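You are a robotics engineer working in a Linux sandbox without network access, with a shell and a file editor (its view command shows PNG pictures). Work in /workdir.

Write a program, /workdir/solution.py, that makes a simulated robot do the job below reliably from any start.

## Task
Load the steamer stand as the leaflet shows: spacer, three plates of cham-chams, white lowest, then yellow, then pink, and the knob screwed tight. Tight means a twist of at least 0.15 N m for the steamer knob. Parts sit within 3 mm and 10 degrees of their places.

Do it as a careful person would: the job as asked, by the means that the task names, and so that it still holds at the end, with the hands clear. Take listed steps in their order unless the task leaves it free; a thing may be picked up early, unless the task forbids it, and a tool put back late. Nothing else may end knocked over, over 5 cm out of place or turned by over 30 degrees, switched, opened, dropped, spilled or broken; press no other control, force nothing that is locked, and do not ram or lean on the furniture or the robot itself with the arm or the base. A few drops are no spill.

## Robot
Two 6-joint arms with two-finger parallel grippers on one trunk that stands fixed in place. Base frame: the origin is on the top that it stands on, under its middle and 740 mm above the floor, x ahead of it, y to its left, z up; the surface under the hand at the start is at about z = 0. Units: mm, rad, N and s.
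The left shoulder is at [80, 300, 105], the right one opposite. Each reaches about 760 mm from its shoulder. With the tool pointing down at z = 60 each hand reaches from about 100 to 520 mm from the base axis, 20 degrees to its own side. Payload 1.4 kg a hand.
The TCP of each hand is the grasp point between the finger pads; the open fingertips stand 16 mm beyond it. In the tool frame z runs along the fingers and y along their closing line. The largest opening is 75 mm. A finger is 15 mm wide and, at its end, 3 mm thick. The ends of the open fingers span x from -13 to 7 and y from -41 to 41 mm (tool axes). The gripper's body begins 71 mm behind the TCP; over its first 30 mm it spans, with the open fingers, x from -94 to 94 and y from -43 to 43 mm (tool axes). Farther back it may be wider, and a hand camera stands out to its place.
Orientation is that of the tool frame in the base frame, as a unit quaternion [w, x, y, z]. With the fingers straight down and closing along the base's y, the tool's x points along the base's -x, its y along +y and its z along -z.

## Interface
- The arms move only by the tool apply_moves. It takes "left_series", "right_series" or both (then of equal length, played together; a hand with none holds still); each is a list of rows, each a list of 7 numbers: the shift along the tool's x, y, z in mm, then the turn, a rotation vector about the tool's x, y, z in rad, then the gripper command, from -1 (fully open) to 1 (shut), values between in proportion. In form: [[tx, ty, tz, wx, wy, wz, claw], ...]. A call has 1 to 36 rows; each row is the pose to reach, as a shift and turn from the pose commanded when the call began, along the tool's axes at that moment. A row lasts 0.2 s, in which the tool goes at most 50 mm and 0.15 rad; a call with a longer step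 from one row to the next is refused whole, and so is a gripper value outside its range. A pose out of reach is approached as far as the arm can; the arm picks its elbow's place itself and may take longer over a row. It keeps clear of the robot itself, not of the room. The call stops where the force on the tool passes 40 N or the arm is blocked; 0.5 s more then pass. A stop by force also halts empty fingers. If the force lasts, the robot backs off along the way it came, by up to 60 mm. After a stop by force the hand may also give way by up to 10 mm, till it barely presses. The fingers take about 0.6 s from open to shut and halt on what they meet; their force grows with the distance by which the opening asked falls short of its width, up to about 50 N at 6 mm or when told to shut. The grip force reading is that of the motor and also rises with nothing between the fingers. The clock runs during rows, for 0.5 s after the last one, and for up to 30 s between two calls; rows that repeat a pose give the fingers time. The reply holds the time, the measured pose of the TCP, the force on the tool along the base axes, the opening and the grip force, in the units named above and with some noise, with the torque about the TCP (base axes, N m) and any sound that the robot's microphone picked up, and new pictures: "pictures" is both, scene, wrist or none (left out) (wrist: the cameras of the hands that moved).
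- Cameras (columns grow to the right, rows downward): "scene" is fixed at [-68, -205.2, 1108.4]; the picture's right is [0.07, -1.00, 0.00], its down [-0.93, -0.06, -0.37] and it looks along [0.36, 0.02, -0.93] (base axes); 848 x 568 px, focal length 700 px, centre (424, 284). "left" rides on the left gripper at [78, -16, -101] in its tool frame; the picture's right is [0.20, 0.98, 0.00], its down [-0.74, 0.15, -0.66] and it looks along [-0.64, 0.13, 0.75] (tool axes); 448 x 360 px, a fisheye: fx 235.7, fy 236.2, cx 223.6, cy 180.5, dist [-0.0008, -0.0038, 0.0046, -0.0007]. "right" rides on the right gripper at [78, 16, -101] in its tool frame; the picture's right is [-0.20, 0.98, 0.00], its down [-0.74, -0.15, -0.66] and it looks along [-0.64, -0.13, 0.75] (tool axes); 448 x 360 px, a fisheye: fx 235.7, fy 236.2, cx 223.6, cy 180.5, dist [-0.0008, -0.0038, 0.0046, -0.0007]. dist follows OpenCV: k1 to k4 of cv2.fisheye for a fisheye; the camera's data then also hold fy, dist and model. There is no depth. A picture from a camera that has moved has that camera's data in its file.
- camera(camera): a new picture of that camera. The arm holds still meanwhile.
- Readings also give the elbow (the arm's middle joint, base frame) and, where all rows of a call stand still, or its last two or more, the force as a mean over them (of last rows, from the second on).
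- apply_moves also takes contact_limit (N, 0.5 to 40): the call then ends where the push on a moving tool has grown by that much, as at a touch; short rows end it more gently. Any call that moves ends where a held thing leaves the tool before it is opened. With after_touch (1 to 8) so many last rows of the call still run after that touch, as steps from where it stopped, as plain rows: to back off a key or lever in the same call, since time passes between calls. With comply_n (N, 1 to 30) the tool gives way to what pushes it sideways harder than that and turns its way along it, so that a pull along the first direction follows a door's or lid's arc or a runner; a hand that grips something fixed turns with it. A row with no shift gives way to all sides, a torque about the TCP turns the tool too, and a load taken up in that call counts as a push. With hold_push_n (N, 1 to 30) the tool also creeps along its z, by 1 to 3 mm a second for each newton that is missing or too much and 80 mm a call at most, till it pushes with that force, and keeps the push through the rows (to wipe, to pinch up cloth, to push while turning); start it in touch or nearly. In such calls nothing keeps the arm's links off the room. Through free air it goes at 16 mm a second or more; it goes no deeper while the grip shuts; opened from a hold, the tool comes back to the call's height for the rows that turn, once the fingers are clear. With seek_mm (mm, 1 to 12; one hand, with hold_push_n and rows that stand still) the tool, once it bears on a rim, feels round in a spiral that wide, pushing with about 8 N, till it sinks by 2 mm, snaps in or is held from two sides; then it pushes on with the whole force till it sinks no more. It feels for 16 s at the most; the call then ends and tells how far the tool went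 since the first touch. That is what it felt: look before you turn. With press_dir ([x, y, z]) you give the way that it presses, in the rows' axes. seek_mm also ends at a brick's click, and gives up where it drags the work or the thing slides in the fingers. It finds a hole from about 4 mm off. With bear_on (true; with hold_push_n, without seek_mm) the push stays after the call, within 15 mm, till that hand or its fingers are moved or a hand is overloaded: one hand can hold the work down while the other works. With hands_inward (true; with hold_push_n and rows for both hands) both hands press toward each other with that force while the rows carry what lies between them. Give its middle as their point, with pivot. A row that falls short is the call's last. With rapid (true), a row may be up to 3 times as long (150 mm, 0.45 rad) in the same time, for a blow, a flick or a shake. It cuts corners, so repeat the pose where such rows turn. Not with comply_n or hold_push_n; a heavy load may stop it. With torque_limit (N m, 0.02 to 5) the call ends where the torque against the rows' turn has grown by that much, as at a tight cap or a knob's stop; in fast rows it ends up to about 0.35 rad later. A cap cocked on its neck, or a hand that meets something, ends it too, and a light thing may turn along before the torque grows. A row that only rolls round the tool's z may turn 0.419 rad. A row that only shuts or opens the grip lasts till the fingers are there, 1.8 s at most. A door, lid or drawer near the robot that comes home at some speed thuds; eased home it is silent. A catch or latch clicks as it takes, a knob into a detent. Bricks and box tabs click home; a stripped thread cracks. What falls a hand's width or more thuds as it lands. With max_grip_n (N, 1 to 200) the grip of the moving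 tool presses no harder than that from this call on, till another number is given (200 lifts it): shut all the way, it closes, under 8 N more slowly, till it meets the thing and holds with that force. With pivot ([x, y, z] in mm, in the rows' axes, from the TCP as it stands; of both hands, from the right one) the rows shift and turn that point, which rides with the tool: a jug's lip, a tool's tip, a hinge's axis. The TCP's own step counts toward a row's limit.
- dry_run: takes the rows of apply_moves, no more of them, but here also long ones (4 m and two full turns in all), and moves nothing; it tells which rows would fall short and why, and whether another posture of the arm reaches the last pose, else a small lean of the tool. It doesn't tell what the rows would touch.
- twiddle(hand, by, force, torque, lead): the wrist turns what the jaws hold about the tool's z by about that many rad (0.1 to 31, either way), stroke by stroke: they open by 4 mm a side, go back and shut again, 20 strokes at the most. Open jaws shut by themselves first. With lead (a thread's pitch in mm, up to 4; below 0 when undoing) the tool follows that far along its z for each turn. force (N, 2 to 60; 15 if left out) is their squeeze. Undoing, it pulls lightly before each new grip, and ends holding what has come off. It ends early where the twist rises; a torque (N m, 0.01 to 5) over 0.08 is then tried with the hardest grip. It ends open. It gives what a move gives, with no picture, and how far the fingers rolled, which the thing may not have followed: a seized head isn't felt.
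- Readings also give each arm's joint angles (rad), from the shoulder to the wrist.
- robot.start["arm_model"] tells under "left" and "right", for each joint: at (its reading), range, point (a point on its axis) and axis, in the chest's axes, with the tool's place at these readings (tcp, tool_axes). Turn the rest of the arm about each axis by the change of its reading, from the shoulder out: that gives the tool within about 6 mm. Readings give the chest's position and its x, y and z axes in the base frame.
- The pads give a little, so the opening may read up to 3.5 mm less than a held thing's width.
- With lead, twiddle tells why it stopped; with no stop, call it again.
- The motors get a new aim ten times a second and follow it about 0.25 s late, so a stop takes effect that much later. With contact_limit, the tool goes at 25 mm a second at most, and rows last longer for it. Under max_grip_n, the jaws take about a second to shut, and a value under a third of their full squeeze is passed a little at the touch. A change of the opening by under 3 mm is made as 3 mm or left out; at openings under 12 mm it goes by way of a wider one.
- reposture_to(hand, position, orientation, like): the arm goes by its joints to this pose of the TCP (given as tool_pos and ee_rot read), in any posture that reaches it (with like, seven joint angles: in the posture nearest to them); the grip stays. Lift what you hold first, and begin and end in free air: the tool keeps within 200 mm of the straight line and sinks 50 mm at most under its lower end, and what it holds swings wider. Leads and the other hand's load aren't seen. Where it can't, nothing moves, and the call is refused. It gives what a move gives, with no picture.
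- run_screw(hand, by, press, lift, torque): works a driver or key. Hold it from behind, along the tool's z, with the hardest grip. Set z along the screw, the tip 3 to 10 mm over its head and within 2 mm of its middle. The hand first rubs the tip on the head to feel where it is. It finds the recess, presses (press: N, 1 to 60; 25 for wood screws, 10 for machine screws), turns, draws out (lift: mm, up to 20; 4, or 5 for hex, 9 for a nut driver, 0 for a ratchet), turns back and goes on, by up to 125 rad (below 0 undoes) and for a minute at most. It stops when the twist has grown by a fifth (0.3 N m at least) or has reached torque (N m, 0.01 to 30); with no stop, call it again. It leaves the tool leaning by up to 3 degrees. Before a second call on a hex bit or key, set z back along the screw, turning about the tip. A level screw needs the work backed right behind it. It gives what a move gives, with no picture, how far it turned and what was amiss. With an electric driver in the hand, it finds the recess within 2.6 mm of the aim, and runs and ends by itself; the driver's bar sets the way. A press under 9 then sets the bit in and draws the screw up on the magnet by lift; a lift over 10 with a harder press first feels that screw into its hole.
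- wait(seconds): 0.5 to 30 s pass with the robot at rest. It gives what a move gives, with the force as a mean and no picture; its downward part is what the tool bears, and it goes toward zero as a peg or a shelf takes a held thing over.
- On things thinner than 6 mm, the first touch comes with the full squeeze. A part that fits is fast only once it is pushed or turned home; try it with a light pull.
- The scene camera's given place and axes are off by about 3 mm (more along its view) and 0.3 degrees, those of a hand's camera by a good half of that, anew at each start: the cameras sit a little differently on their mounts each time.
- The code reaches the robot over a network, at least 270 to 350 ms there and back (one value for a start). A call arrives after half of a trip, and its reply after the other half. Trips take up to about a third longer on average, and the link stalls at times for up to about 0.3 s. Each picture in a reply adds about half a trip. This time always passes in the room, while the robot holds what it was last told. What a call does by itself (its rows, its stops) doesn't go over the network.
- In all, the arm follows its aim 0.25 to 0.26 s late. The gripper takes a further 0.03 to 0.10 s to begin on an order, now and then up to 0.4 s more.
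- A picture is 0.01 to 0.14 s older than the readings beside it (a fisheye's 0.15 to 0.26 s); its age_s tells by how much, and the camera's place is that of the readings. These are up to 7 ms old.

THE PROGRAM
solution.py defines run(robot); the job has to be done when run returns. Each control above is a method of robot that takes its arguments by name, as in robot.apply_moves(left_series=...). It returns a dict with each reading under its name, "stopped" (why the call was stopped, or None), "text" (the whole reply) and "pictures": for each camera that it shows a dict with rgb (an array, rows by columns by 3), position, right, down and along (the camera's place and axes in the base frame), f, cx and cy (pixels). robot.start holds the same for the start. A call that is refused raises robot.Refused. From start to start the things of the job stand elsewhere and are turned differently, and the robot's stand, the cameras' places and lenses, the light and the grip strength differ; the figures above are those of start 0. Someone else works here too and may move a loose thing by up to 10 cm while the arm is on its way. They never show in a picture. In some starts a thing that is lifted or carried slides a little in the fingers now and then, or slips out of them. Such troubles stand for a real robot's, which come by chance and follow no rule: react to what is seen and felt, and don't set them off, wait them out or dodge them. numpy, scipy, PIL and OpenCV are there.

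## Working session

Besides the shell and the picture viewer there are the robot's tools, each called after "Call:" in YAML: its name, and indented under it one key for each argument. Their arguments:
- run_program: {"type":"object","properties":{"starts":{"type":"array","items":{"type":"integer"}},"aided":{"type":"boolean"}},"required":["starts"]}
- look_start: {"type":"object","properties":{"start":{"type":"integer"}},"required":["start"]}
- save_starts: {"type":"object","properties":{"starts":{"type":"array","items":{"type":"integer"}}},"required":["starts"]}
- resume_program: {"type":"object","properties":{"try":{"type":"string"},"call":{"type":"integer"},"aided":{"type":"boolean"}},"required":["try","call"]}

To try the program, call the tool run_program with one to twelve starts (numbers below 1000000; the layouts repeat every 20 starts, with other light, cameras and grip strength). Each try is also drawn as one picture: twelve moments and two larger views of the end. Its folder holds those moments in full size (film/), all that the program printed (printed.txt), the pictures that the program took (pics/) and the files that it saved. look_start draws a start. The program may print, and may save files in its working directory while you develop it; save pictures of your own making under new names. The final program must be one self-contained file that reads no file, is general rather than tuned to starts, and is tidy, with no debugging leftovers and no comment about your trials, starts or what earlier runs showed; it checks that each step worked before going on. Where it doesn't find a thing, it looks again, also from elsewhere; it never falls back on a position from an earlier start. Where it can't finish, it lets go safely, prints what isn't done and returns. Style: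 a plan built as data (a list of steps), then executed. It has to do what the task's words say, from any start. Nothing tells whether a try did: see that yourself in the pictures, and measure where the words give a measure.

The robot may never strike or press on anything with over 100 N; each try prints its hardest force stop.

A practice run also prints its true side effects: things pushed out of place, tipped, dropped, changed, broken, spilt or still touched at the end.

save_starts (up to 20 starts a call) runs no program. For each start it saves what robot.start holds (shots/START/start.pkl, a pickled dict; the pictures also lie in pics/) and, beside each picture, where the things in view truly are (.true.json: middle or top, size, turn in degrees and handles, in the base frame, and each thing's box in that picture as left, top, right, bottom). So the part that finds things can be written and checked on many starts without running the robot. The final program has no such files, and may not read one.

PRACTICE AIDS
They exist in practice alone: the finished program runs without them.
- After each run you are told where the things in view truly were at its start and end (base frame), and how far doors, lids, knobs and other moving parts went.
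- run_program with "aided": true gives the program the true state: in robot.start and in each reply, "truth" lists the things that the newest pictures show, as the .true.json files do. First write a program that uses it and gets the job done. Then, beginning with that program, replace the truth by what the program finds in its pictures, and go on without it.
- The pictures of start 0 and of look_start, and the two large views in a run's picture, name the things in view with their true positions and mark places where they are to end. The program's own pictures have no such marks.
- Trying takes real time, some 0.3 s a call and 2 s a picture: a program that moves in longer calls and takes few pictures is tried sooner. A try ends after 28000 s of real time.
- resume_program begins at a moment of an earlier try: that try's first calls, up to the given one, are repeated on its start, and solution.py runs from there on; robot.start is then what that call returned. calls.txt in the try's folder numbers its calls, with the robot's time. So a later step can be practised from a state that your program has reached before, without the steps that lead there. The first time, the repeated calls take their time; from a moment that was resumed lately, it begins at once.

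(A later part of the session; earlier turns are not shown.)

```bash
cd /workdir/dev; cat src/a_kin.py src/b_room.py
```

```text
import copy
import math
from collections import namedtuple

import cv2
import numpy as np
from scipy import ndimage
from scipy.sparse.csgraph import dijkstra
from scipy.spatial.transform import Rotation

rad = np.radians
norm = np.linalg.norm
UP = np.array([0.0, 0.0, 1.0])
QUARTER = math.pi / 2


class Setback(Exception):
    """A step did not work, but may at another attempt."""


class Stuck(Exception):
    """The job cannot be carried on."""


# ---------------------------------------------------------------- poses (most take arrays of them)

def rot(vector):
    return Rotation.from_rotvec(np.array(vector, float)).as_matrix()


def spin(axis, angle):
    R = np.zeros(np.shape(angle) + (3, 3))
    i, j = (axis + 1) % 3, (axis + 2) % 3
    R[..., axis, axis] = 1
    R[..., i, i] = R[..., j, j] = np.cos(angle)
    R[..., j, i] = np.sin(angle)
    R[..., i, j] = -R[..., j, i]
    return R


def pose(position=(0, 0, 0), axes=np.eye(3)):
    T = np.zeros(np.broadcast_shapes(np.shape(position)[:-1], axes.shape[:-2]) + (4, 4))
    T[..., :3, :3], T[..., :3, 3], T[..., 3, 3] = axes, position, 1
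    return T


def inverse(T):
    back = np.swapaxes(T[..., :3, :3], -1, -2)
    return pose(-(back @ T[..., :3, 3:])[..., 0], back)


def carry(T, points):
    return np.asarray(points, float) @ np.swapaxes(T[..., :3, :3], -1, -2) + (
        T[:3, 3] if T.ndim == 2 else T[..., None, :3, 3])


def shifted(T, by):
    return pose(T[..., :3, 3] + by, T[..., :3, :3])


def upright(position, yaw=0.0):
    return pose(position, spin(2, yaw))


def nudged(T, by):
    """T shifted by by[:3] and turned about its own origin by the rotation vector by[3:]."""
    return pose(T[..., :3, 3] + by[..., :3], rot(by[..., 3:]) @ T[..., :3, :3])


def difference(A, B):
    """The nudge that takes B to A."""
    turn = A[..., :3, :3] @ np.swapaxes(B[..., :3, :3], -1, -2)
    return np.concatenate([A[..., :3, 3] - B[..., :3, 3], Rotation.from_matrix(turn).as_rotvec()], -1)


def yaw_of(T):
    return np.arctan2(T[..., 1, 0], T[..., 0, 0])


def lean_of(T):
    return math.acos(np.clip(T[2, 2], -1, 1))


def wrap(angle, period=2 * math.pi):
    return (angle + period / 2) % period - period / 2


def flat(angle):
    return np.stack([np.cos(angle), np.sin(angle), 0.0 * angle], -1)


def unit(vectors):
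    return vectors / (norm(vectors, axis=-1, keepdims=True) + 1e-12)


def gap(a, b):
    return norm(np.asarray(a)[..., :2] - np.asarray(b)[..., :2], axis=-1)


def grid(*values):
    return np.stack(np.meshgrid(*values, indexing="ij"), -1).reshape(-1, len(values)).astype(float)


def circle(radius, height, count):
    outward = flat(np.arange(count) * 2 * math.pi / count)
    return radius * outward + height * UP, outward


def hand_axes(heading, tilt, bank=0.0):
    """Fingers down, tipped toward `heading` by `tilt`; the closing line dips by `bank`."""
    return spin(2, heading) @ spin(0, bank) @ spin(1, -tilt) @ np.diag([-1.0, 1.0, -1.0])


# ---------------------------------------------------------------- the arm's geometry

FOOT = {"left": np.array([60.0, 300.0, 105.0]), "right": np.array([60.0, -300.0, 105.0])}
LINKS = np.array([[20, 0, 0], [0, 0, 264], [245, 0, 60], [73.9, 0, 0], [0, 0, 0], [166.4, 0, -44]])
AXES = (2, 1, 1, 1, 2, 0)
FLANGE = np.array([[0, 0, 1], [0, 1, 0], [-1, 0, 0]], float)
LOWEST = np.array([-2.5, -1.45, -1.02, -1.5, -1.5, -2.03])
HIGHEST = np.array([2.5, 2.0, 1.40, 1.52, 1.5, 2.03])
ALONG_THE_ARM = np.array([1.5, 1.75, 2, 2.25, 2.5, 2.75, 3, 3.5])


def chain(foot, q):
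    """The tool's pose, and each joint's place and axis."""
    p, R = np.broadcast_to(foot[:3, 3], q.shape[:-1] + (3,)), foot[:3, :3]
    places, axes = [], []
    for k, (axis, link) in enumerate(zip(AXES, LINKS)):
        R = R @ spin(axis, q[..., k])
        places.append(p)
        axes.append(R[..., axis])
        p = p + R @ link
    return pose(p, R @ FLANGE), np.stack(places, -2), np.stack(axes, -2)


def joints_for(foot, T):
    """Joint angles with the elbow up; NaN where the arm is too short."""
    T = inverse(foot) @ T
    wrist = T[..., :3, 3] - LINKS[5, 0] * T[..., :3, 2] + LINKS[5, 2] * T[..., :3, 0]
    swing = np.arctan2(wrist[..., 1], wrist[..., 0])
    M = spin(2, -swing) @ T[..., :3, :3] @ FLANGE.T
    pitch = wrap(np.arctan2(-M[..., 2, 0], M[..., 0, 0]) - QUARTER) + QUARTER
    out = np.hypot(wrist[..., 0], wrist[..., 1]) - LINKS[0, 0] - LINKS[3, 0] * np.cos(pitch)
    high = wrist[..., 2] + LINKS[3, 0] * np.sin(pitch)
    upper, fore, span = LINKS[1, 2], norm(LINKS[2]), np.hypot(out, high)
    span = np.where((span > 30) & (span < upper + fore), span, np.nan)
    shoulder = np.arctan2(out, high) - np.arccos((upper**2 + span**2 - fore**2) / (2 * upper * span))
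    elbow = (math.pi - np.arccos((upper**2 + fore**2 - span**2) / (2 * upper * fore))
             - math.atan2(LINKS[2, 0], LINKS[2, 2]))
    return np.stack([swing, shoulder, elbow, pitch - shoulder - elbow,
                     np.arcsin(np.clip(M[..., 1, 0], -1, 1)), np.arctan2(-M[..., 1, 2], M[..., 1, 1])], -1)


def gravity_torques(q, load):
    """What each joint bears (N m), with `load` kg at the tool."""
    T, places, axes = chain(np.eye(4), q)
    p, x, z = np.moveaxis(places, -2, 0), T[..., :3, 0], T[..., :3, 2]
    weights = [(1, 1.47, (p[1] + p[2]) / 2), (2, 0.98, (p[2] + p[3]) / 2), (3, 0.47, 0.3 * p[3] + 0.7 * p[4]),
               (4, 0.40, p[4] + 15 * z), (5, 0.55, p[4] + 85 * z + 4 * x), (5, np.array(load)[..., None], T[..., :3, 3])]
    return sum(9.81 * mass * levers(centre, places, axes) * (np.arange(6) <= k) for k, mass, centre in weights)


def levers(point, places, axes):
    """The torque at each joint (N m) of one newton that pulls straight down at the point."""
    return np.cross(point[..., None, :] - places, axes)[..., 2] / 1000


def hand_spheres(side, opening):
    """The gripper and its camera as spheres (x, y, z, radius) in the tool frame."""
    spheres, outward = [], -1 if side == "left" else 1
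    for z in (14.5, 10.5, 5.5, 0, -8, -18, -30, -42):
        r = np.interp(z, (-50, -5, 16), (15, 3.5, 1.4))
        back, front = -6 - 1.27 * (16 - z) + 1.3 * r, 7.5 - r
        spare = np.interp(z, (-40, 5), (4, 0))
        for x in np.linspace(back, front, 2 + int((front - back) / max(1.8 * r, 5))):
            spheres += [(x, sign * (opening / 2 + r), z, r + spare) for sign in (1, -1)]
    spheres += [(x, y, -72, 21) for x in (-78, -55, -31, -8) for y in (-28, 0, 28)]
    spheres += [(-44, 0, z, 37) for z in (-105, -135, -166)]
    spheres += [(x, outward * 0.13 * (x + 44), -113, 13) for x in (0, 15, 30, 45, 60)]
    return np.array(spheres + [(85, outward * 17, -109, 23)])


def arm_spheres(foot, q, spheres):
    """The centres and radii of the hand's spheres, then of those along the arm; also the joints' places."""
    T, places, _ = chain(foot, q)
    k, share = ALONG_THE_ARM.astype(int), ALONG_THE_ARM[:, None] % 1
    links = places[..., k, :] * (1 - share) + places[..., k + 1, :] * share
    return np.concatenate([carry(T, spheres[:, :3]), links], -2), np.r_[spheres[:, 3], np.full(len(k), 45.0)], places


def outside(across, along):
    """Signed distance from a corner, given the distances from its two sides."""
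    return np.hypot(np.maximum(across, 0), np.maximum(along, 0)) + np.minimum(np.maximum(across, along), 0)


def from_segment(points, a, b):
    share = np.clip(((points - a) * (b - a)).sum(-1) / ((b - a)**2).sum(-1), 0, 1)
    return norm(points - a - share[..., None] * (b - a), axis=-1)


def from_foot(points, side):
    """The distance from an arm's post and from the plate that it stands on."""
    x, y, z = np.moveaxis(np.abs(points - FOOT[side] * (1, 1, 0)), -1, 0)
    return np.minimum(outside(np.hypot(x, y) - 45, z - 150), outside(outside(x - 36, y - 100), z - 20))


# ---------------------------------------------------------------- the things and the room

PLATE_RIM, PLATE_TOP, POCKET_FLOOR, POCKET_OUT, HUB_HEIGHT = 80.0, 10.2, 3.2, 46.0, 40.0
BASE_RIM, SPACER_SEAT, ROD_TOP, STUD_TOP = 60.0, 11.0, 152.0, 168.0
SLEEVE_RADIUS, SPACER_HEIGHT, BORE_HALF = 9.0, 24.0, 4.2
KNOB_RADIUS, KNOB_HEIGHT = 16.0, 32.0
SWEET_HALVES = np.array([23.0, 12.0, 10.0])
BOARD_HALF, BOARD_TOP = 120.0, 12.0

# The ways a cham-cham can lie, as rolls about its length, and the height of its middle in each.
ROLLS, ROLL_HEIGHTS = rad([0, 47, -47, 90]), np.array([10.0, 11.7, 11.7, 12.0])

# Each kind as cylinders (radius, bottom, top) about its own z; a cham-cham is a capsule about its x.
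CYLINDERS = {
    "stand": [(BASE_RIM, 0, 9), (5.7, 0, STUD_TOP)],
    "plate": [(PLATE_RIM, 0, PLATE_TOP), (SLEEVE_RADIUS, 0, HUB_HEIGHT)],
    "spacer": [(SLEEVE_RADIUS, 0, SPACER_HEIGHT)],
    "knob": [(KNOB_RADIUS, 0, KNOB_HEIGHT)],
    "stack": [(PLATE_RIM, 33, 140), (KNOB_RADIUS, 0, 190)],
}


def turned(*rings):
    """Points on a round part, from rings of (radius, height)."""
    return np.vstack([circle(radius, height, 36)[0] for radius, height in rings])


def sweet_cloud():
    """Points on a cham-cham, a blunt ellipsoid."""
    along, around = grid(np.linspace(-QUARTER, QUARTER, 29), np.arange(28) * math.pi / 14).T
    way = np.c_[np.sin(along), np.cos(along) * np.cos(around), np.cos(along) * np.sin(around)]
    return way / norm(np.c_[way[:, 0], norm(way[:, 1:], 2.3, axis=1)], 2.5, axis=1)[:, None] * SWEET_HALVES


CLOUDS = {
    "sweet": sweet_cloud(),
    "spacer": turned((SLEEVE_RADIUS, 0), (SLEEVE_RADIUS, SPACER_HEIGHT)),
    "knob": turned((13, 16), (15.6, 18.5), (15.6, 29), (13, KNOB_HEIGHT)),
    "neck": turned((9.8, 0), (9.8, 16)),
}
POCKETS = upright(POCKET_OUT * flat(QUARTER * np.arange(4)) + (POCKET_FLOOR + SWEET_HALVES[2]) * UP, QUARTER * np.arange(4))


class Landmark:
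    """A place where something rests for a while; sightings of it also calibrate the arms."""

    def __init__(self, T, height=0.0, doubt=0.2):
        self.place, self.height, self.doubt = np.array([*T[:2, 3], height, yaw_of(T)]), height, doubt

    @property
    def T(self):
        return upright(self.place[:3], self.place[3])


class Thing:
    """It rests at its `mark`, or is held, or sits at its `seat` in the stand's frame (`seats`: as measured)."""

    def __init__(self, kind, T, colour=None):
        self.kind, self.colour, self.T = kind, colour, T
        self.mark, self.seat, self.seats, self.hues = None, None, [], []
        self.bed, self.plate, self.askew, self.votes = 0.0, None, False, np.zeros(len(ROLLS))

    def __str__(self):
        return f"{self.colour} cham-cham" if self.colour else self.kind

    @property
    def at(self):
        return self.T[:3, 3]

    @property
    def stacked(self):
        return self.seat is not None

    @property
    def roll(self):
        return 0.0 if self.askew else ROLLS[self.votes.argmax()]

    @property
    def roll_is_sure(self):
        return np.diff(np.sort(self.votes))[-1] >= 12

    def distance(self, points):
        x, y, z = np.moveaxis(carry(inverse(self.T), points), -1, 0)
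        if self.kind == "sweet":
            return np.sqrt(np.maximum(np.abs(x) - 11, 0)**2 + y**2 + (1.15 * z)**2) - 12
        if self.kind == "board":
            return outside(outside(np.abs(x) - BOARD_HALF, np.abs(y) - BOARD_HALF), z - BOARD_TOP + 4)
        out = np.hypot(x, y)
        return np.min([outside(out - r, np.maximum(low - z, z - high)) for r, low, high in CYLINDERS[self.kind]], 0)

    def parts(self):
        """The convex clouds of points that make it up."""
        if self.kind == "sweet":
            return [carry(self.T, CLOUDS["sweet"][::5])]
        return [carry(self.T, turned((r, low), (r, high))) for r, low, high in CYLINDERS.get(self.kind, ())]

    def spheres(self):
        if self.kind == "sweet":
            return np.array([(x, 0, 0, 11) for x in (-12, 0, 12)], float)
        r, low, high = CYLINDERS[self.kind][-1]
        core = [(0, 0, z, r + 1) for z in np.arange(low + r, high, r)]
        r, low, high = CYLINDERS[self.kind][0]
        disc = [(*(out * flat(a))[:2], high / 2, 7) for out in np.arange(r - 6, 20, -18)
                for a in np.linspace(0, 2 * math.pi, int(out / 2.5), endpoint=False)]
        return np.array(core + disc, float)


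class Room:
    """What the arms must keep clear of: the things, the walls, low clutter and upright cards."""

    CELL, CLUTTER, FAR = 4.0, 50.0, 505.0
    SPOTS = grid(np.arange(-100, 800, CELL), np.arange(-900, 1000, CELL), [0]).reshape(225, 475, 3)

    def __init__(self):
        self.things, self.arms, self.found_at = [], [], []
        self.left_wall, self.back_wall = 420.0, 740.0
        by_a_foot = np.min([gap(self.SPOTS, foot) for foot in FOOT.values()], 0) < 130
        self.heights = np.where(by_a_foot, 0, STUD_TOP + 4)
        self.to_cards = self.FAR - self.SPOTS[..., 0]

    def all(self, kind, colour=None):
        return [t for t in self.things if t.kind == kind and colour in (None, t.colour)]

    def one(self, kind):
        return next(iter(self.all(kind)), None)

    def loose(self, kind=None, colour=None):
        return [t for t in self.things if t.kind not in ("stand", "board") and t.mark
                and kind in (None, t.kind) and colour in (None, t.colour)]

    def stacked(self, kind, colour=None):
        return [t for t in self.all(kind, colour) if t.stacked]

    @property
    def top(self):
        return max(self.stacked("plate"), key=lambda plate: plate.seat[2, 3], default=None)

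    @property
    def next_seat(self):
        """The height at which the next part will sit on the rod."""
        return SPACER_SEAT + SPACER_HEIGHT * len(self.stacked("spacer")) + HUB_HEIGHT * len(self.stacked("plate"))

    def off_board(self, points):
        """How far outside the board's edge the points lie."""
        if not (board := self.one("board")):
            return np.full(np.shape(points)[:-1], 999.0)
        return outside(*np.moveaxis(np.abs(carry(inverse(board.T), points))[..., :2] - BOARD_HALF, -1, 0))

    def lay(self, thing):
        """Work out what a resting thing lies on, and so how high it is."""
        off = self.off_board(carry(thing.T, [(0, 0, 0), (-12, 0, 0), (12, 0, 0)]))
        thing.bed = BOARD_TOP * (off[0] < -4)
        thing.askew = thing.kind == "sweet" and off[0] >= -4 and off.min() < 17
        height = thing.bed + (ROLL_HEIGHTS[thing.votes.argmax()] if thing.kind == "sweet" else 0)
        thing.mark.height, thing.mark.doubt = (13.0, 3.0) if thing.askew else (height, 0.5 if thing.kind == "sweet" else 0.2)
        if thing.plate:
            pockets = carry(thing.plate.T, POCKETS[:, :3, 3])
            thing.askew, sunk = True, gap(pockets, thing.at).min() < 6
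            thing.mark.height, thing.mark.doubt = (pockets[0, 2], 1.0) if sunk else (pockets[0, 2] + 6, 3.0)

    def put(self, thing, T, plate=None):
        thing.T, thing.seat, thing.mark, thing.plate = T, None, Landmark(T, T[2, 3]), plate
        self.lay(thing)

    def stack(self, thing, seat):
        thing.T, thing.seat, thing.mark = self.one("stand").T @ seat, seat, None

    def cells(self, points):
        index = np.round((points - self.SPOTS[0, 0]) / self.CELL).astype(int)
        return tuple(np.clip(index[..., k], 0, self.SPOTS.shape[k] - 1) for k in (0, 1))

    def clearance(self, points, radii, skip=(), floor=0.0):
        """The least gap between each set of spheres and the room. The cards lean back."""
        x, y, z = np.moveaxis(points, -1, 0)
        ground = self.heights[self.cells(points)]
        cards = np.maximum(self.to_cards[self.cells(points - z[..., None] * (0.2, 0, 0))], z - 280)
        free = np.min([z - floor, self.left_wall - y, self.back_wall - x, np.hypot(x, y) - 55,
                       np.where(ground > 0, z - ground, 99), cards], 0)
        low, high = points.reshape(-1, 3).min(0), points.reshape(-1, 3).max(0)
        for thing in self.things:
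            reach = 80 + {"board": 170, "stand": 170, "stack": 190, "plate": 80}.get(thing.kind, 32)
            if thing not in skip and (thing.at > low - reach).all() and (thing.at < high + reach).all():
                free = np.minimum(free, thing.distance(points))
        return (free - radii).min(-1)
```

```bash
cd /workdir/dev; cat src/c_arm.py
```

```text
# ---------------------------------------------------------------- an arm

# How an arm differs from its readings: joint zeros, shift and tilt of its foot, shift and turn of its
# camera, and the flex per N m of the four joints that bear weight. What is usual, and how far it strays.
ZERO, FOOT_SHIFT, FOOT_TILT, EYE_SHIFT, EYE_TURN, FLEX = (
    slice(a, b) for a, b in ((0, 6), (6, 9), (9, 11), (11, 14), (14, 17), (17, 21)))
USUAL = np.r_[np.zeros(6), 0, 0, -2, rad([0, -0.9]), np.zeros(6), rad([0.065, 0.1, 0.3, 0.5])]
STRAY = np.r_[rad([0.7, 0.7, 0.9, 3, 2, 4]), 15, 10, 6, rad([0.3, 0.4]), 1.5, 1.5, 1.5, rad([0.15] * 3),
              rad([0.02, 0.06, 0.12, 0.2])]
SWING_PLAY, WRIST_PLAY, DEAD_BAND = rad(0.125), rad(0.07), rad(0.45)
MASS = {"plate": 0.1, "stand": 0.3}
WIDEST, TRAVEL_FLOOR, TRAVEL_GAP = 75.0, 36.0, 10.0
FOLDED = rad([0, -38, -5, 78, 0, 0])
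JOINT_REACH = np.array([400, 350, 300, 200, 170, 110.0])
STIFFNESS = np.array([80, 80, 80, 10, 10, 10.0])
FRICTION, FRICTION_PER_TORQUE, LEAD_GAIN = rad([0.28, 0.12, 0.08, 0.14, 0.16, 0.16]), rad(0.025), 2.5


def camera_of(picture):
    u, _, vt = np.linalg.svd(np.array([picture["right"], picture["down"], picture["along"]], float).T)
    return pose(picture["position"], u @ vt)


def eased(count):
    """Shares of a way that start and end gently."""
    t = np.arange(1, count + 1) / count
    return t - 0.12 * np.sin(2 * math.pi * t)


class Arm:
    """Moves one arm. Poses and joint angles are the true ones, as far as the calibration knows them."""

    def __init__(self, robot, side, room):
        self.robot, self.side, self.room = robot, side, room
        self.errors = USUAL.copy()
        self.held, self.hold = None, None
        self.width, self.squeeze = WIDEST, 200
        self.rng = np.random.default_rng(0)
        self.note(robot.start)
        self.aim, self.swing = self.read, self.motors[0]
        self.first_motors, self.parked, self.barred = self.motors, False, []
        self.told_eye = inverse(self.read) @ camera_of(robot.start["pictures"][side])

    # -- from readings to the truth and back

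    def note(self, reply):
        w, x, y, z = reply[f"{self.side}_ee_rot"]
        self.reply, self.opening = reply, reply[f"{self.side}_opening"]
        self.read = pose(reply[f"{self.side}_tool_pos"], Rotation.from_quat([x, y, z, w]).as_matrix())
        self.motors = joints_for(pose(FOOT[self.side]), self.read)

    @property
    def foot(self):
        return pose(FOOT[self.side] + self.errors[FOOT_SHIFT], rot([*self.errors[FOOT_TILT], 0]))

    @property
    def eye(self):
        return nudged(self.told_eye, np.r_[self.errors[EYE_SHIFT], self.errors[EYE_TURN]])

    @property
    def load(self):
        return MASS.get(self.held.kind, 0.02) if self.held else 0.0

    @property
    def state(self):
        return self.motors, np.clip(self.swing - self.motors[0], -SWING_PLAY, SWING_PLAY), self.load

    def give(self, q, load):
        """By how much the links lie beyond the motors' readings, and the torques that cause it."""
        torques = gravity_torques(q, load)
        give = np.zeros_like(q) + self.errors[ZERO]
        give[..., 1:5] += self.errors[FLEX] * torques[..., 1:5]
        give[..., 3:5] += WRIST_PLAY * np.tanh(torques[..., 3:5] / 0.05)
        return give, torques

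    def joints(self, motors, slack, load):
        give, torques = self.give(motors + self.errors[ZERO], load)
        return motors + give + np.multiply.outer(slack, np.eye(6)[0]), torques

    @property
    def q(self):
        return self.joints(*self.state)[0]

    @property
    def T(self):
        return chain(self.foot, self.q)[0]

    def reach(self, T):
        return joints_for(self.foot, T)

    def leeway(self, q):
        """How far the joints are from their limits; negative where they can't get there."""
        zero = self.errors[ZERO]
        least = np.minimum(q - LOWEST - np.maximum(zero, 0), HIGHEST + np.minimum(zero + 0.02, zero) - q)
        return np.nan_to_num(np.minimum(least, HIGHEST + 0.03 - q).min(-1), nan=-1.0)

    # -- keeping clear

    def clearance(self, q, opening=None, skip=(), floor=0.0, cargo=None):
        """The least gap to the room, -99 where out of reach. Gaps to what the robot forbids itself count less."""
        q, opening = np.atleast_2d(q), self.opening if opening is None else opening
        free, valid = np.full(len(q), -99.0), self.leeway(q) > 0
        if not valid.any():
            return free
        spheres = hand_spheres(self.side, opening)
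        if cargo:
            shape = cargo[0].spheres()
            spheres = np.vstack([spheres, np.c_[carry(cargo[1], shape[:, :3]), shape[:, 3]]])
        points, radii, _ = arm_spheres(self.foot, q[valid], spheres)
        own = self.own_clearance(q[valid], spheres)
        free[valid] = np.minimum(self.room.clearance(points, radii, (*skip, self.held), floor),
                                 np.where(own > 1, 2 + own / 4, own - 1))
        return free

    def own_clearance(self, q, spheres):
        """How far the arm is from where the robot, going by its readings, stops to keep clear of itself."""
        other = next(side for side in FOOT if side != self.side)
        points, radii, places = arm_spheres(pose(FOOT[self.side]), q - self.errors[ZERO], spheres)
        hand, sizes, large = points[:, :len(spheres)], spheres[:, 3] - 12 * (spheres[:, 0] > 25), radii > 12
        gaps = [from_segment(hand, places[:, 1:2], places[:, 2:3]) - sizes - 45, from_foot(hand, self.side) - sizes - 5,
                from_foot(points, other) - radii - 35]
        gaps += [norm(points[:, large] - centre, axis=-1) - radii[large] - size - 20
                 for centre, size in zip(*arm_spheres(pose(FOOT[other]), FOLDED, hand_spheres(other, WIDEST))[:2]) if size > 16]
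        gaps += [norm((q[:, None] - refused) * JOINT_REACH, axis=-1) - 30 for refused in self.barred]
        return np.hstack(gaps).min(1)

    def travel_clearance(self, q):
        return self.clearance(q, floor=TRAVEL_FLOOR, cargo=self.held and (self.held, self.hold))

    def route(self, goal):
        """Joint angles to pass through on a clear way to the goal (a lazy road map)."""
        start = self.q
        start = np.where(self.leeway(start) > 0, start, self.inside(start))
        ends = self.travel_clearance(np.array([start, goal]))
        for count in (0, 120, 400):
            share = np.clip(self.rng.uniform(-0.8, 1.8, (count, 1)) + self.rng.normal(0, 0.25, (count, 6)), 0, 1)
            lift = self.rng.random((count, 1)) * (self.rng.random((count, 6)) * [1, -0.9, -0.9, 1, 0, 0]
                                                  - [0.5, 0, -0.2, 0.5, 0, 0])
            nodes = self.inside(start + share * (goal - start) + lift * (1 + count / 400))
            nodes = np.vstack([start, goal, nodes[self.travel_clearance(nodes) > TRAVEL_GAP + 3]])
            lengths = norm((nodes[:, None] - nodes) * JOINT_REACH, axis=-1) + 30
            passed = set()
            for _ in range(300):
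                before = dijkstra(lengths, indices=1, return_predecessors=True)[1]
                if before[0] < 0:
                    break
                way = [0]
                while way[-1] != 1:
                    way.append(before[way[-1]])
                for a, b in zip(way, way[1:]):
                    if (a, b) not in passed:
                        t = np.linspace(0, 1, 2 + int(lengths[a, b] / 12))
                        q = nodes[a] + t[:, None] * (nodes[b] - nodes[a])
                        from_ends = norm((q[:, None] - nodes[:2]) * JOINT_REACH, axis=-1)
                        needed = np.minimum((ends - 1.5 + 0.1 * from_ends).min(1), TRAVEL_GAP)
                        if (self.travel_clearance(q) < needed).any():
                            lengths[a, b] = lengths[b, a] = 0
                            break
                        passed.add((a, b))
                else:
                    return nodes[way]
        raise Setback(f"no clear way for the {self.side} arm")

    def inside(self, q):
        zero = self.errors[ZERO]
        return np.clip(q, LOWEST + np.maximum(zero, 0) + 0.005, HIGHEST + np.minimum(zero, 0.03) - 0.005)

    # -- moving

    def send(self, path, push=0.0, **options):
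        """Play true joint angles, a row each, pushing down with `push` N. Tells whether they were played out.
        The command leads each joint by what friction and play take up."""
        path = np.array(path)
        give, torques = self.give(path, self.load)
        bands = FRICTION + FRICTION_PER_TORQUE * np.abs(torques)
        lead, leads = -self.state[1] * np.eye(6)[0], []
        for step, band in zip(np.diff(path, axis=0, prepend=self.q[None]), bands):
            lead = np.clip(lead + LEAD_GAIN * step, -band, band)
            leads.append(lead)
        tools, places, axes = chain(self.foot, path)
        flex = levers(tools[:, :3, 3], places, axes) * (np.reshape(push, (-1, 1)) - 9.81 * self.load) / STIFFNESS
        return self.send_aims(chain(pose(FOOT[self.side]), path - give + leads + flex)[0], **options)

    def send_aims(self, aims, **options):
        steps, last, self.parked = [], self.aim, False
        for aim in aims:
            step = difference(aim, last)
            count = 1 + int(max(norm(step[:3]) / 48, norm(step[3:]) / 0.145))
            steps += [nudged(last, step * (k + 1) / count) for k in range(count)]
            last = aim
        for first in range(0, len(steps), 36):
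            part = np.array(steps[first:first + 36])
            claw = np.full(len(part), max(1 - 2 * self.width / WIDEST, -1))
            rows = np.c_[difference(inverse(self.aim) @ part, np.eye(4)), claw].tolist()
            reply = self.robot.apply_moves(**{f"{self.side}_series": rows}, max_grip_n=self.squeeze, **options)
            self.note(reply)
            self.aim = part[-1]
            if reply["stopped"] or "out of reach" in reply["text"]:
                self.take_stock()
                self.barred += [self.q] * (not reply["stopped"])
                return False
            for swing in joints_for(pose(FOOT[self.side]), part)[:, 0]:
                self.swing = np.clip(self.swing, swing - SWING_PLAY - DEAD_BAND, swing + SWING_PLAY + DEAD_BAND)
            self.swing = self.motors[0] + self.state[1]
        return True

    def take_stock(self):
        """After a move that was cut short, make the commanded pose the one where the hand is."""
        self.aim = self.read
        try:
            self.note(self.robot.reposture_to(hand=self.side, position=self.reply[f"{self.side}_tool_pos"],
                                              orientation=self.reply[f"{self.side}_ee_rot"]))
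        except self.robot.Refused:
            pass
        self.swing = self.motors[0] + self.state[1]

    def travel(self, T):
        self.travel_to(self.reach(T))

    def travel_to(self, goal):
        """Go to these joint angles; where the robot refuses one way, by another."""
        for _ in range(4):
            if self.leeway(goal) < 0 or any(norm((goal - q) * JOINT_REACH) < 30 for q in self.barred):
                raise Setback(f"a pose is out of the {self.side} arm's reach")
            way, path, refusals = self.route(goal), [], len(self.barred)
            for a, b in zip(way, way[1:]):
                tools = chain(self.foot, a + np.linspace(0, 1, 9)[:, None] * (b - a))[0]
                steps = norm(difference(tools[1:], tools[:-1]).reshape(-1, 2, 3), axis=2) / (27, 0.082)
                path += list(a + eased(2 + int(8 * steps.max()))[:, None] * (b - a))
            if self.send(path):
                return
            if len(self.barred) == refusals:
                break
        raise Setback(f"the {self.side} arm was held up on its way")

    def park(self):
        if not self.parked:
            self.travel_to(FOLDED)
            self.parked = True

    def line(self, start, end, step):
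        change = difference(end, start)
        count = 1 + int(max(norm(change[:3]), norm(change[3:]) * 150) / step)
        return self.reach(nudged(start, change * eased(count)[:, None]))

    def slide(self, T, step=8.0, start=None, **options):
        """Go straight to T, by about `step` mm a row."""
        path = self.line(self.T if start is None else start, T, step)
        if np.isnan(path).any():
            raise Setback(f"a straight move is out of the {self.side} arm's reach")
        return self.send(path, **options)

    def settle(self, T, within, tries):
        """Nudge the hand until it is truly at T. Returns the shift that is left."""
        goal = aim = self.reach(T)
        for attempt in range(tries + 1):
            miss = difference(T, self.T)
            if attempt == tries or np.isnan(goal).any() or norm(miss * [1, 1, 0.6, 30, 30, 20]) < within:
                return miss[:3]
            aim = aim + 0.15 * (goal - self.q)
            self.send([aim])

    def grip(self, width, squeeze=None, rows=2):
        """Set the opening (mm); with 0 the fingers shut on what is there with `squeeze` N."""
        self.width, self.squeeze = width, squeeze or self.squeeze
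        self.send_aims([self.aim] * rows)
        return self.opening

    def look(self):
        self.send_aims([self.aim], pictures="wrist")
        picture = self.reply["pictures"][self.side]
        axes = camera_of(picture)[:3, :3] @ self.told_eye[:3, :3].T
        self.motors = joints_for(pose(FOOT[self.side]), pose(self.read[:3, 3], axes))
        if self.held:
            self.held.T = self.T @ self.hold
        return View(picture, self)


# ---------------------------------------------------------------- calibration

Sighting = namedtuple("Sighting", "arm state mark seen weight height period")


class Calibration:
    """Fits both arms' errors and the landmarks' places to all sightings so far."""

    def __init__(self, arms):
        self.arms, self.sightings = arms, []

    def add(self, view, mark, T, spread, height, period):
        """`view` showed something at T, with that covariance, which sits `height` above the landmark."""
        spread = spread + np.diag(np.r_[0.3, 0.3, 0.3, rad([0.15, 0.15, 0.15])]**2)
        weight = np.linalg.cholesky(np.linalg.inv(spread)).T
        self.sightings.append(Sighting(view.arm, view.state, mark, inverse(view.T) @ T, weight, height, period))

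    @staticmethod
    def slopes(arm, states, seen=None):
        """Where poses in the arm's camera (else its tool) lie, and how that changes with each error."""
        q, torques = arm.joints(*map(np.array, zip(*states)))
        tool, places, axes = chain(arm.foot, q)
        T = tool if seen is None else tool @ arm.eye @ seen

        def turning(about, points):
            moved = np.cross(about, T[:, None, :3, 3] - points)
            return np.swapaxes(np.concatenate(np.broadcast_arrays(moved, about), -1), 1, 2)

        J = np.zeros((len(q), 6, len(USUAL)))
        J[..., ZERO] = turning(axes, places)
        J[..., FLEX] = J[..., 1:5] * torques[:, None, 1:5]
        J[:, :3, FOOT_SHIFT] = np.eye(3)
        J[..., FOOT_TILT] = turning(np.eye(3)[:2], places[:, :1])
        if seen is not None:
            J[:, :3, EYE_SHIFT] = tool[:, :3, :3]
            J[..., EYE_TURN] = turning(np.swapaxes(tool[:, :3, :3], 1, 2), (tool @ arm.eye)[:, None, :3, 3])
        return T, J

    def priors(self, arm):
        """Errors are near the usual, and small in the tool's place where the arm began."""
        T, J = self.slopes(arm, [(arm.first_motors, 0.0, 0.0)])
        off = T[0, :3, 3] - chain(pose(FOOT[arm.side]), arm.first_motors)[0][:3, 3]
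        return np.r_[(arm.errors - USUAL) / STRAY, off / 2.5], np.vstack([np.diag(1 / STRAY), J[0, :3] / 2.5])

    def misses(self, arm, sightings, tolerance):
        """The weighted misses of an arm's sightings, and their slopes by its errors and the landmark's place."""
        _, states, marks, seen, weight, heights, periods = zip(*sightings)
        T, J = self.slopes(arm, states, np.array(seen))
        places = np.array([mark.place for mark in marks])
        yaws = yaw_of(T) - wrap(yaw_of(T) - places[:, 3], np.array(periods))
        miss = np.array(weight) @ difference(T, upright(places[:, :3] + np.outer(heights, UP), yaws))[..., None]
        trust = 1 / np.sqrt(1 + (norm(miss, axis=1, keepdims=True) / tolerance)**2)
        J = np.concatenate([J, np.tile(-np.eye(6)[:, [0, 1, 2, 5]], (len(J), 1, 1))], -1)
        return trust * miss, trust * np.array(weight) @ J

    def solve(self, tolerances=(30, 4, 4)):
        n, marks = len(USUAL), list(dict.fromkeys(sighting.mark for sighting in self.sightings))
        column = {arm: np.arange(n) + n * k for k, arm in enumerate(self.arms)}
        column |= {mark: np.arange(4) + n * len(self.arms) + 4 * k for k, mark in enumerate(marks)}
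        size = n * len(self.arms) + 4 * len(marks)
        for tolerance in tolerances:
            normal, pull = 1e-6 * np.eye(size), np.zeros(size)
            for mark in marks:
                k = column[mark][2]
                normal[k, k], pull[k] = mark.doubt**-2, (mark.height - mark.place[2]) / mark.doubt**2
            for arm in self.arms:
                miss, J = self.priors(arm)
                normal[np.ix_(column[arm], column[arm])] += J.T @ J
                pull[column[arm]] -= J.T @ miss
                if sightings := [sighting for sighting in self.sightings if sighting.arm is arm]:
                    miss, J = self.misses(arm, sightings, tolerance)
                    columns = np.array([np.r_[column[arm], column[sighting.mark]] for sighting in sightings])
                    np.add.at(normal, (columns[:, :, None], columns[:, None]), np.swapaxes(J, 1, 2) @ J)
                    np.add.at(pull, columns, -(J * miss).sum(1))
            step = np.linalg.solve(normal, pull)
            for arm in self.arms:
                arm.errors += step[column[arm]]
            for mark in marks:
                mark.place += step[column[mark]]
```

```bash
cd /workdir/dev; cat src/h_choose.py src/z_run.py
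```

```text
# ---------------------------------------------------------------- choosing what to move, and how

Grasps = namedtuple("Grasps", "poses costs width opening")
Move = namedtuple("Move", "cost arm thing grasp width opening goal relay")

RISE, LOOKING, LETTING_GO = 45.0, 60.0, 8.0
ON_THE_ROD, OVER_THE_ROD = 150.0, 188.0
KNOB_GRIP, KNOB_OPENING = 27.0, 46.0
FINGERTIPS = grid((-7.5, 7.5), (-1, 1), [16])


def round_grasps(height, width):
    """Tool poses in the frame of an upright round part."""
    heading, tilt = grid(rad(np.arange(0, 360, 7.5)), rad([-45, -35, -25, -12, 0, 12, 22, 30, 35, 40, 45, 50])).T
    return Grasps(pose(height * UP, hand_axes(heading, tilt)), 3 * np.abs(tilt - rad(33)), width, width + 16)


def sweet_grasps(by_the_ends, depth, cost):
    """Tool poses in the frame of a cham-cham; the fingertips reach `depth` past its middle."""
    heading, tilt, bank = grid(np.array([0, math.pi]) + QUARTER * by_the_ends, rad(np.arange(-32, 41, 8)),
                               rad([0] if by_the_ends else [-16, -8, 0, 8, 16])).T
    on_pad = np.c_[np.clip(2 * tilt, -1, 1) * (7 - depth), 0 * tilt, 16 - depth * (1 - np.abs(bank))]
    axes, width = hand_axes(heading, tilt, bank), 2 * SWEET_HALVES[1 - by_the_ends]
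    return Grasps(pose(-(axes @ on_pad[..., None])[..., 0], axes), cost + 2.5 * tilt**2 + 20 * bank**2, width, width + 10)


GRASPS = {"spacer": round_grasps(21, 18), "plate": round_grasps(33, 18), "knob": round_grasps(29, 32),
          "sweet": sweet_grasps(False, 4.5, 0)}
BY_THE_ENDS, SHALLOW = sweet_grasps(True, 4.5, 2), [sweet_grasps(False, 1.5, 12), sweet_grasps(True, 1.5, 14)]


def backed_off(T, by):
    """T lifted by so much, along the flats of the fingers."""
    closing = T[..., :3, 1]
    return shifted(T, by * unit(UP - closing * closing[..., 2:]))


def landing(T, width, level):
    """T lifted a little, and so far that the fingertips stay above the level as they let go."""
    lowest = carry(T, FINGERTIPS * (1, (width + LETTING_GO) / 2 + 3, 1))[..., 2].min(-1)
    return shifted(T, np.multiply.outer(np.maximum(level + 0.8 - lowest, 1.0), UP))


def strain(arm, T):
    """What it costs that the joints come near their limits, at each pose and above it."""
    leeway = np.minimum(arm.leeway(arm.reach(T)), arm.leeway(arm.reach(shifted(T, RISE * UP))))
    return np.where(leeway > 0.015, 8 * np.maximum(0.2 - leeway, 0), np.inf)


def effort(arm, T, opening, skip=(), rise=RISE, opening_above=LOOKING):
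    """What it costs to come down to each pose; infinite where that can't be done."""
    cost = strain(arm, T)
    for lift, width in ((0, opening), (6, opening), (rise / 2, opening), (rise, opening_above)):
        alive = np.flatnonzero(np.isfinite(cost))
        free = arm.clearance(arm.reach(backed_off(T[alive], lift)), width, skip)
        cost[alive] += np.where(free > (2 if lift else 0.2), (lift > 0) * np.maximum(7 - free, 0)**2 / 14, np.inf)
    return cost


def swing(arm, T, most, opening, skip):
    """How far the hand can turn either way from T, about the upright through its middle."""
    turns = np.linspace(-most, most, 41)
    q = arm.reach(pose(T[:3, 3], spin(2, turns) @ T[:3, :3]))
    free = (arm.leeway(q) > 0.03) & (arm.clearance(q, opening, skip) > 1)
    runs = ndimage.label(free)[0]
    return turns[runs == runs[20]][[0, -1]] if free[20] else np.zeros(2)


class Planner:
    """Weighs the ways to get one of some things to one of some goals, directly or by a stop on the table."""

    SPOTS = grid(np.arange(130, 521, 26), np.arange(-520, 700, 26), [0])

    def __init__(self, room, scout):
        self.room, self.scout = room, scout

    def into_pockets(self, arm, goals):
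        """For each goal and grasp of a cham-cham, the cost of setting it down there."""
        grasps, level = GRASPS["sweet"], self.room.top.at[2] + PLATE_TOP
        T = landing(goals[:, None] @ grasps.poses, grasps.width, level).reshape(-1, 4, 4)
        return effort(arm, T, grasps.width + LETTING_GO).reshape(len(goals), -1)

    def onto_rod(self, arm, goals, kind):
        """The same for a part that goes on the rod. It should go far down, and be free to turn."""
        grasps = GRASPS[kind]
        T = (goals[:, None] @ grasps.poses).reshape(-1, 4, 4)
        cost = effort(arm, T, grasps.width + LETTING_GO, (), OVER_THE_ROD - ON_THE_ROD, grasps.width + LETTING_GO)
        for turn in rad([-45, -30, 30, 45]) * (0.3 if kind == "plate" else 1):
            cost += np.minimum(strain(arm, pose(T[:, :3, 3], spin(2, turn) @ T[:, :3, :3]) - pose(20 * UP) + pose()), 4) / 2
        for depth in np.arange(20, ON_THE_ROD - self.room.next_seat, 20):
            alive = np.flatnonzero(np.isfinite(cost))
            q = arm.reach(shifted(T[alive], -depth * UP))
            cost[alive] += 0.8 * (arm.clearance(q, grasps.width + LETTING_GO, self.room.stacked("plate")) < 2)
        return cost.reshape(len(goals), -1)

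    def strokes(self, knob):
        """The arm and grasp that turn the knob best, and how far they can turn either way."""
        offers = []
        for arm in self.scout.arms:
            for heading, tilt in grid(rad(np.arange(-60, 61, 30)), rad([22, 30, 38, 46])):
                grasp = pose(KNOB_GRIP * UP, hand_axes(bearing(arm, knob.at) + heading, tilt))
                low, high = swing(arm, shifted(grasp, knob.at), rad(55), KNOB_OPENING, [knob])
                ends = upright(knob.at, np.array([low, 0, high])) @ grasp
                cost = np.minimum(strain(arm, ends), (9, 9, np.inf)).sum() + 2 * (tilt + low - high) + abs(heading) + 0.3 * arm.parked
                offers += [(cost, arm, grasp, low, high)] if high - low > 0.7 and np.isfinite(cost) else []
        if not offers:
            raise Stuck("neither hand can turn the knob")
        return min(offers, key=lambda offer: offer[0])[1:]

    def picks(self, arm, thing, grasps):
        if thing.mark and self.room.top and self.shaded(thing):
            return np.full(len(grasps.poses), np.inf)
        return grasps.costs + effort(arm, thing.T @ grasps.poses, grasps.opening, [thing]) + 0.5 * arm.parked

    def shaded(self, thing):
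        """Whether the thing lies where a plate on the stand overhangs it."""
        return not thing.plate and gap(thing.parts()[0], self.room.one("stand").at).min() < PLATE_RIM + 3

    def cut_off(self, thing):
        """Whether the thing would be hard to take once the plates are on the stand."""
        self.room.things.append(Thing("stack", self.room.one("stand").T))
        least = min(self.picks(arm, thing, GRASPS[thing.kind]).min() for arm in self.scout.arms)
        self.room.things.pop()
        return self.shaded(thing) or least > 3 + min(self.picks(arm, thing, GRASPS[thing.kind]).min() for arm in self.scout.arms)

    def best(self, things, goals, onward):
        """The next move. `onward` gives, for each arm, the cost of each goal and grasp."""
        grasps, moves = GRASPS[things[0].kind], []
        for thing in things:
            for arm, costs in onward.items():
                if not (thing.askew or thing.roll) and np.isfinite(costs).any():
                    total = costs + self.picks(arm, thing, grasps)
                    goal, k = np.unravel_index(total.argmin(), total.shape)
                    moves.append(Move(total.min(), arm, thing, grasps.poses[k], *grasps[2:], goals[goal], False))
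        least = min(costs.min() for costs in onward.values())
        if min((move.cost for move in moves), default=np.inf) > least + 5:
            later = [(costs.min(0)[k] + grasps.costs[k], arm, k) for arm, costs in onward.items()
                     for k in np.argsort(costs.min(0) + grasps.costs)[:5]]
            moves += [move._replace(cost=move.cost + 3) for thing in things if (move := self.relay(thing, later))]
        return min((move for move in moves if np.isfinite(move.cost)), key=lambda move: move.cost, default=None)

    def free_spots(self, thing):
        """Poses in which the thing could lie in the open, on the board or among the parts."""
        room, size = self.room, 24 if thing.kind == "sweet" else CYLINDERS[thing.kind][0][0]
        spots, off = self.SPOTS.copy(), room.off_board(self.SPOTS)
        free = (np.abs(off) > size + 12) & (gap(spots, room.one("stand").at) > size + 125)
        free &= np.min([gap(spots, foot) for foot in FOOT.values()], 0) > size + 120
        free &= (off < 0) | (gap(spots[:, None], room.found_at).min(1) < 110)
        for other in room.things:
            if other is not thing and other.kind != "board":
                free &= other.distance(spots + other.at[2] * UP + 4 * UP) > size + 22
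        ring = spots[:, None] + np.vstack([np.zeros(3), circle(size + 25, 0, 12)[0]])
        free &= ((room.heights[room.cells(ring)] == 0) & (room.to_cards[room.cells(ring)] > 30)
                 & (ring[..., 1] < room.left_wall - 30)).all(1)
        spots[:, 2] = BOARD_TOP * (off < 0) + SWEET_HALVES[2] * (thing.kind == "sweet")
        return upright(spots[free, None], rad(np.arange(0, 360, 15))).reshape(-1, 4, 4)

    def relay(self, thing, later=None):
        """A move to a free spot, where one of the `later` grasps (cost, arm, index) is easy. A roll is undone."""
        spots, usual = self.free_spots(thing), GRASPS[thing.kind]
        if later is None:
            later = [(0, arm, k) for arm in self.scout.arms for k in np.argsort(usual.costs)[:2]]
        later = [entry for entry in later if np.isfinite(entry[0])]
        if not later or not len(spots):
            return None
        second = np.array([cost + strain(arm, spots @ usual.poses[k]) for cost, arm, k in later])
        ways = [(usual, 0.0, 8 * bool(thing.roll))]
        if thing.kind == "sweet":
            ways += [(BY_THE_ENDS, 0.85 * thing.roll, 0)] + [(grasps, 0.0, 0) for grasps in SHALLOW]
        moves = []
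        for grasps, roll, penalty in ways:
            for arm in self.scout.arms:
                if any(move.cost < grasps.costs.min() + penalty for move in moves):
                    continue
                after = pose((0, 0, 0), spin(0, -roll)) @ grasps.poses
                lean = np.arccos(-after[:, 2, 2])
                picks = self.picks(arm, thing, grasps) + penalty + np.where(lean < rad(52), 2.5 * lean**2 * bool(roll), np.inf)
                for k in [k for k in np.argsort(picks)[:5] if np.isfinite(picks[k])]:
                    near = np.argsort(second.min(0) + strain(arm, spots @ after[k]) + gap(spots[:, :3, 3], thing.at) / 300)[:24]
                    T = landing(spots[near] @ after[k], grasps.width, spots[near, 2, 3] // 12 * 12)
                    cost = picks[k] + effort(arm, T, grasps.width + LETTING_GO, [thing]) + gap(T[:, :3, 3], thing.at) / 300
                    for j, way in enumerate(second[:, near].argmin(0)):
                        onward, taker, g = later[way]
                        if np.isfinite(cost[j]) and j in np.argsort(cost)[:3]:
                            total = cost[j] + onward + effort(taker, spots[near[j:j + 1]] @ usual.poses[g], usual.opening, [thing])[0]
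                            goal = spots[near[j]] @ pose((0, 0, 0), spin(0, -roll))
                            moves.append(Move(total, arm, thing, grasps.poses[k], *grasps[2:], goal, True))
        return min((move for move in moves if np.isfinite(move.cost)), key=lambda move: move.cost, default=None)

    def rid(self, arm):
        """A move that puts down what the arm holds."""
        thing, grasp, spots = arm.held, inverse(arm.hold), self.free_spots(arm.held)
        spots = spots[np.argsort(strain(arm, spots @ grasp) + gap(spots[:, :3, 3], arm.T[:3, 3]) / 300)[:200]]
        T = landing(spots @ grasp, arm.opening, spots[:, 2, 3] // BOARD_TOP * BOARD_TOP)
        cost = effort(arm, T, arm.opening + LETTING_GO) + np.arange(len(T)) / 200
        if not np.isfinite(cost).any():
            raise Stuck(f"there is nowhere to put the {thing} down")
        return Move(cost.min(), arm, thing, grasp, arm.opening, None, spots[cost.argmin()], True)


# ---------------------------------------------------------------- the plan

Step = namedtuple("Step", "what action arguments")
ATTEMPTS = 15

PLAN = [Step("find the parts", Job.survey, ()),
        Step("put the spacer on the stand", Job.thread, ("spacer", 1)),
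        Step("clear the space round the stand", Job.make_room, ())]
for level, colour in enumerate(COLOURS, 1):
    PLAN += [Step(f"put plate {level} on the stand", Job.thread, ("plate", level)),
             Step(f"lay the {colour} cham-chams in it", Job.fill, (colour,))]
PLAN += [Step("set the knob on the stud", Job.start_knob, ()),
         Step("screw the knob tight", Job.screw, ()),
         Step("take the hands away", Job.clear_hands, ())]


def perform(job, step):
    for attempt in range(ATTEMPTS):
        try:
            if attempt:
                job.recover()
            return step.action(job, *step.arguments)
        except Setback as setback:
            print(f"{step.what}: {setback}")
    raise Stuck("too many setbacks")


def run(robot):
    room = Room()
    room.arms = [Arm(robot, side, room) for side in FOOT]
    job = Job(room, Eyes(room))
    for done, step in enumerate(PLAN):
        try:
            perform(job, step)
        except Stuck as stuck:
            print(f"Giving up ({stuck}). Not done:", "; ".join(step.what for step in PLAN[done:]))
            return
    print("Done.")
```

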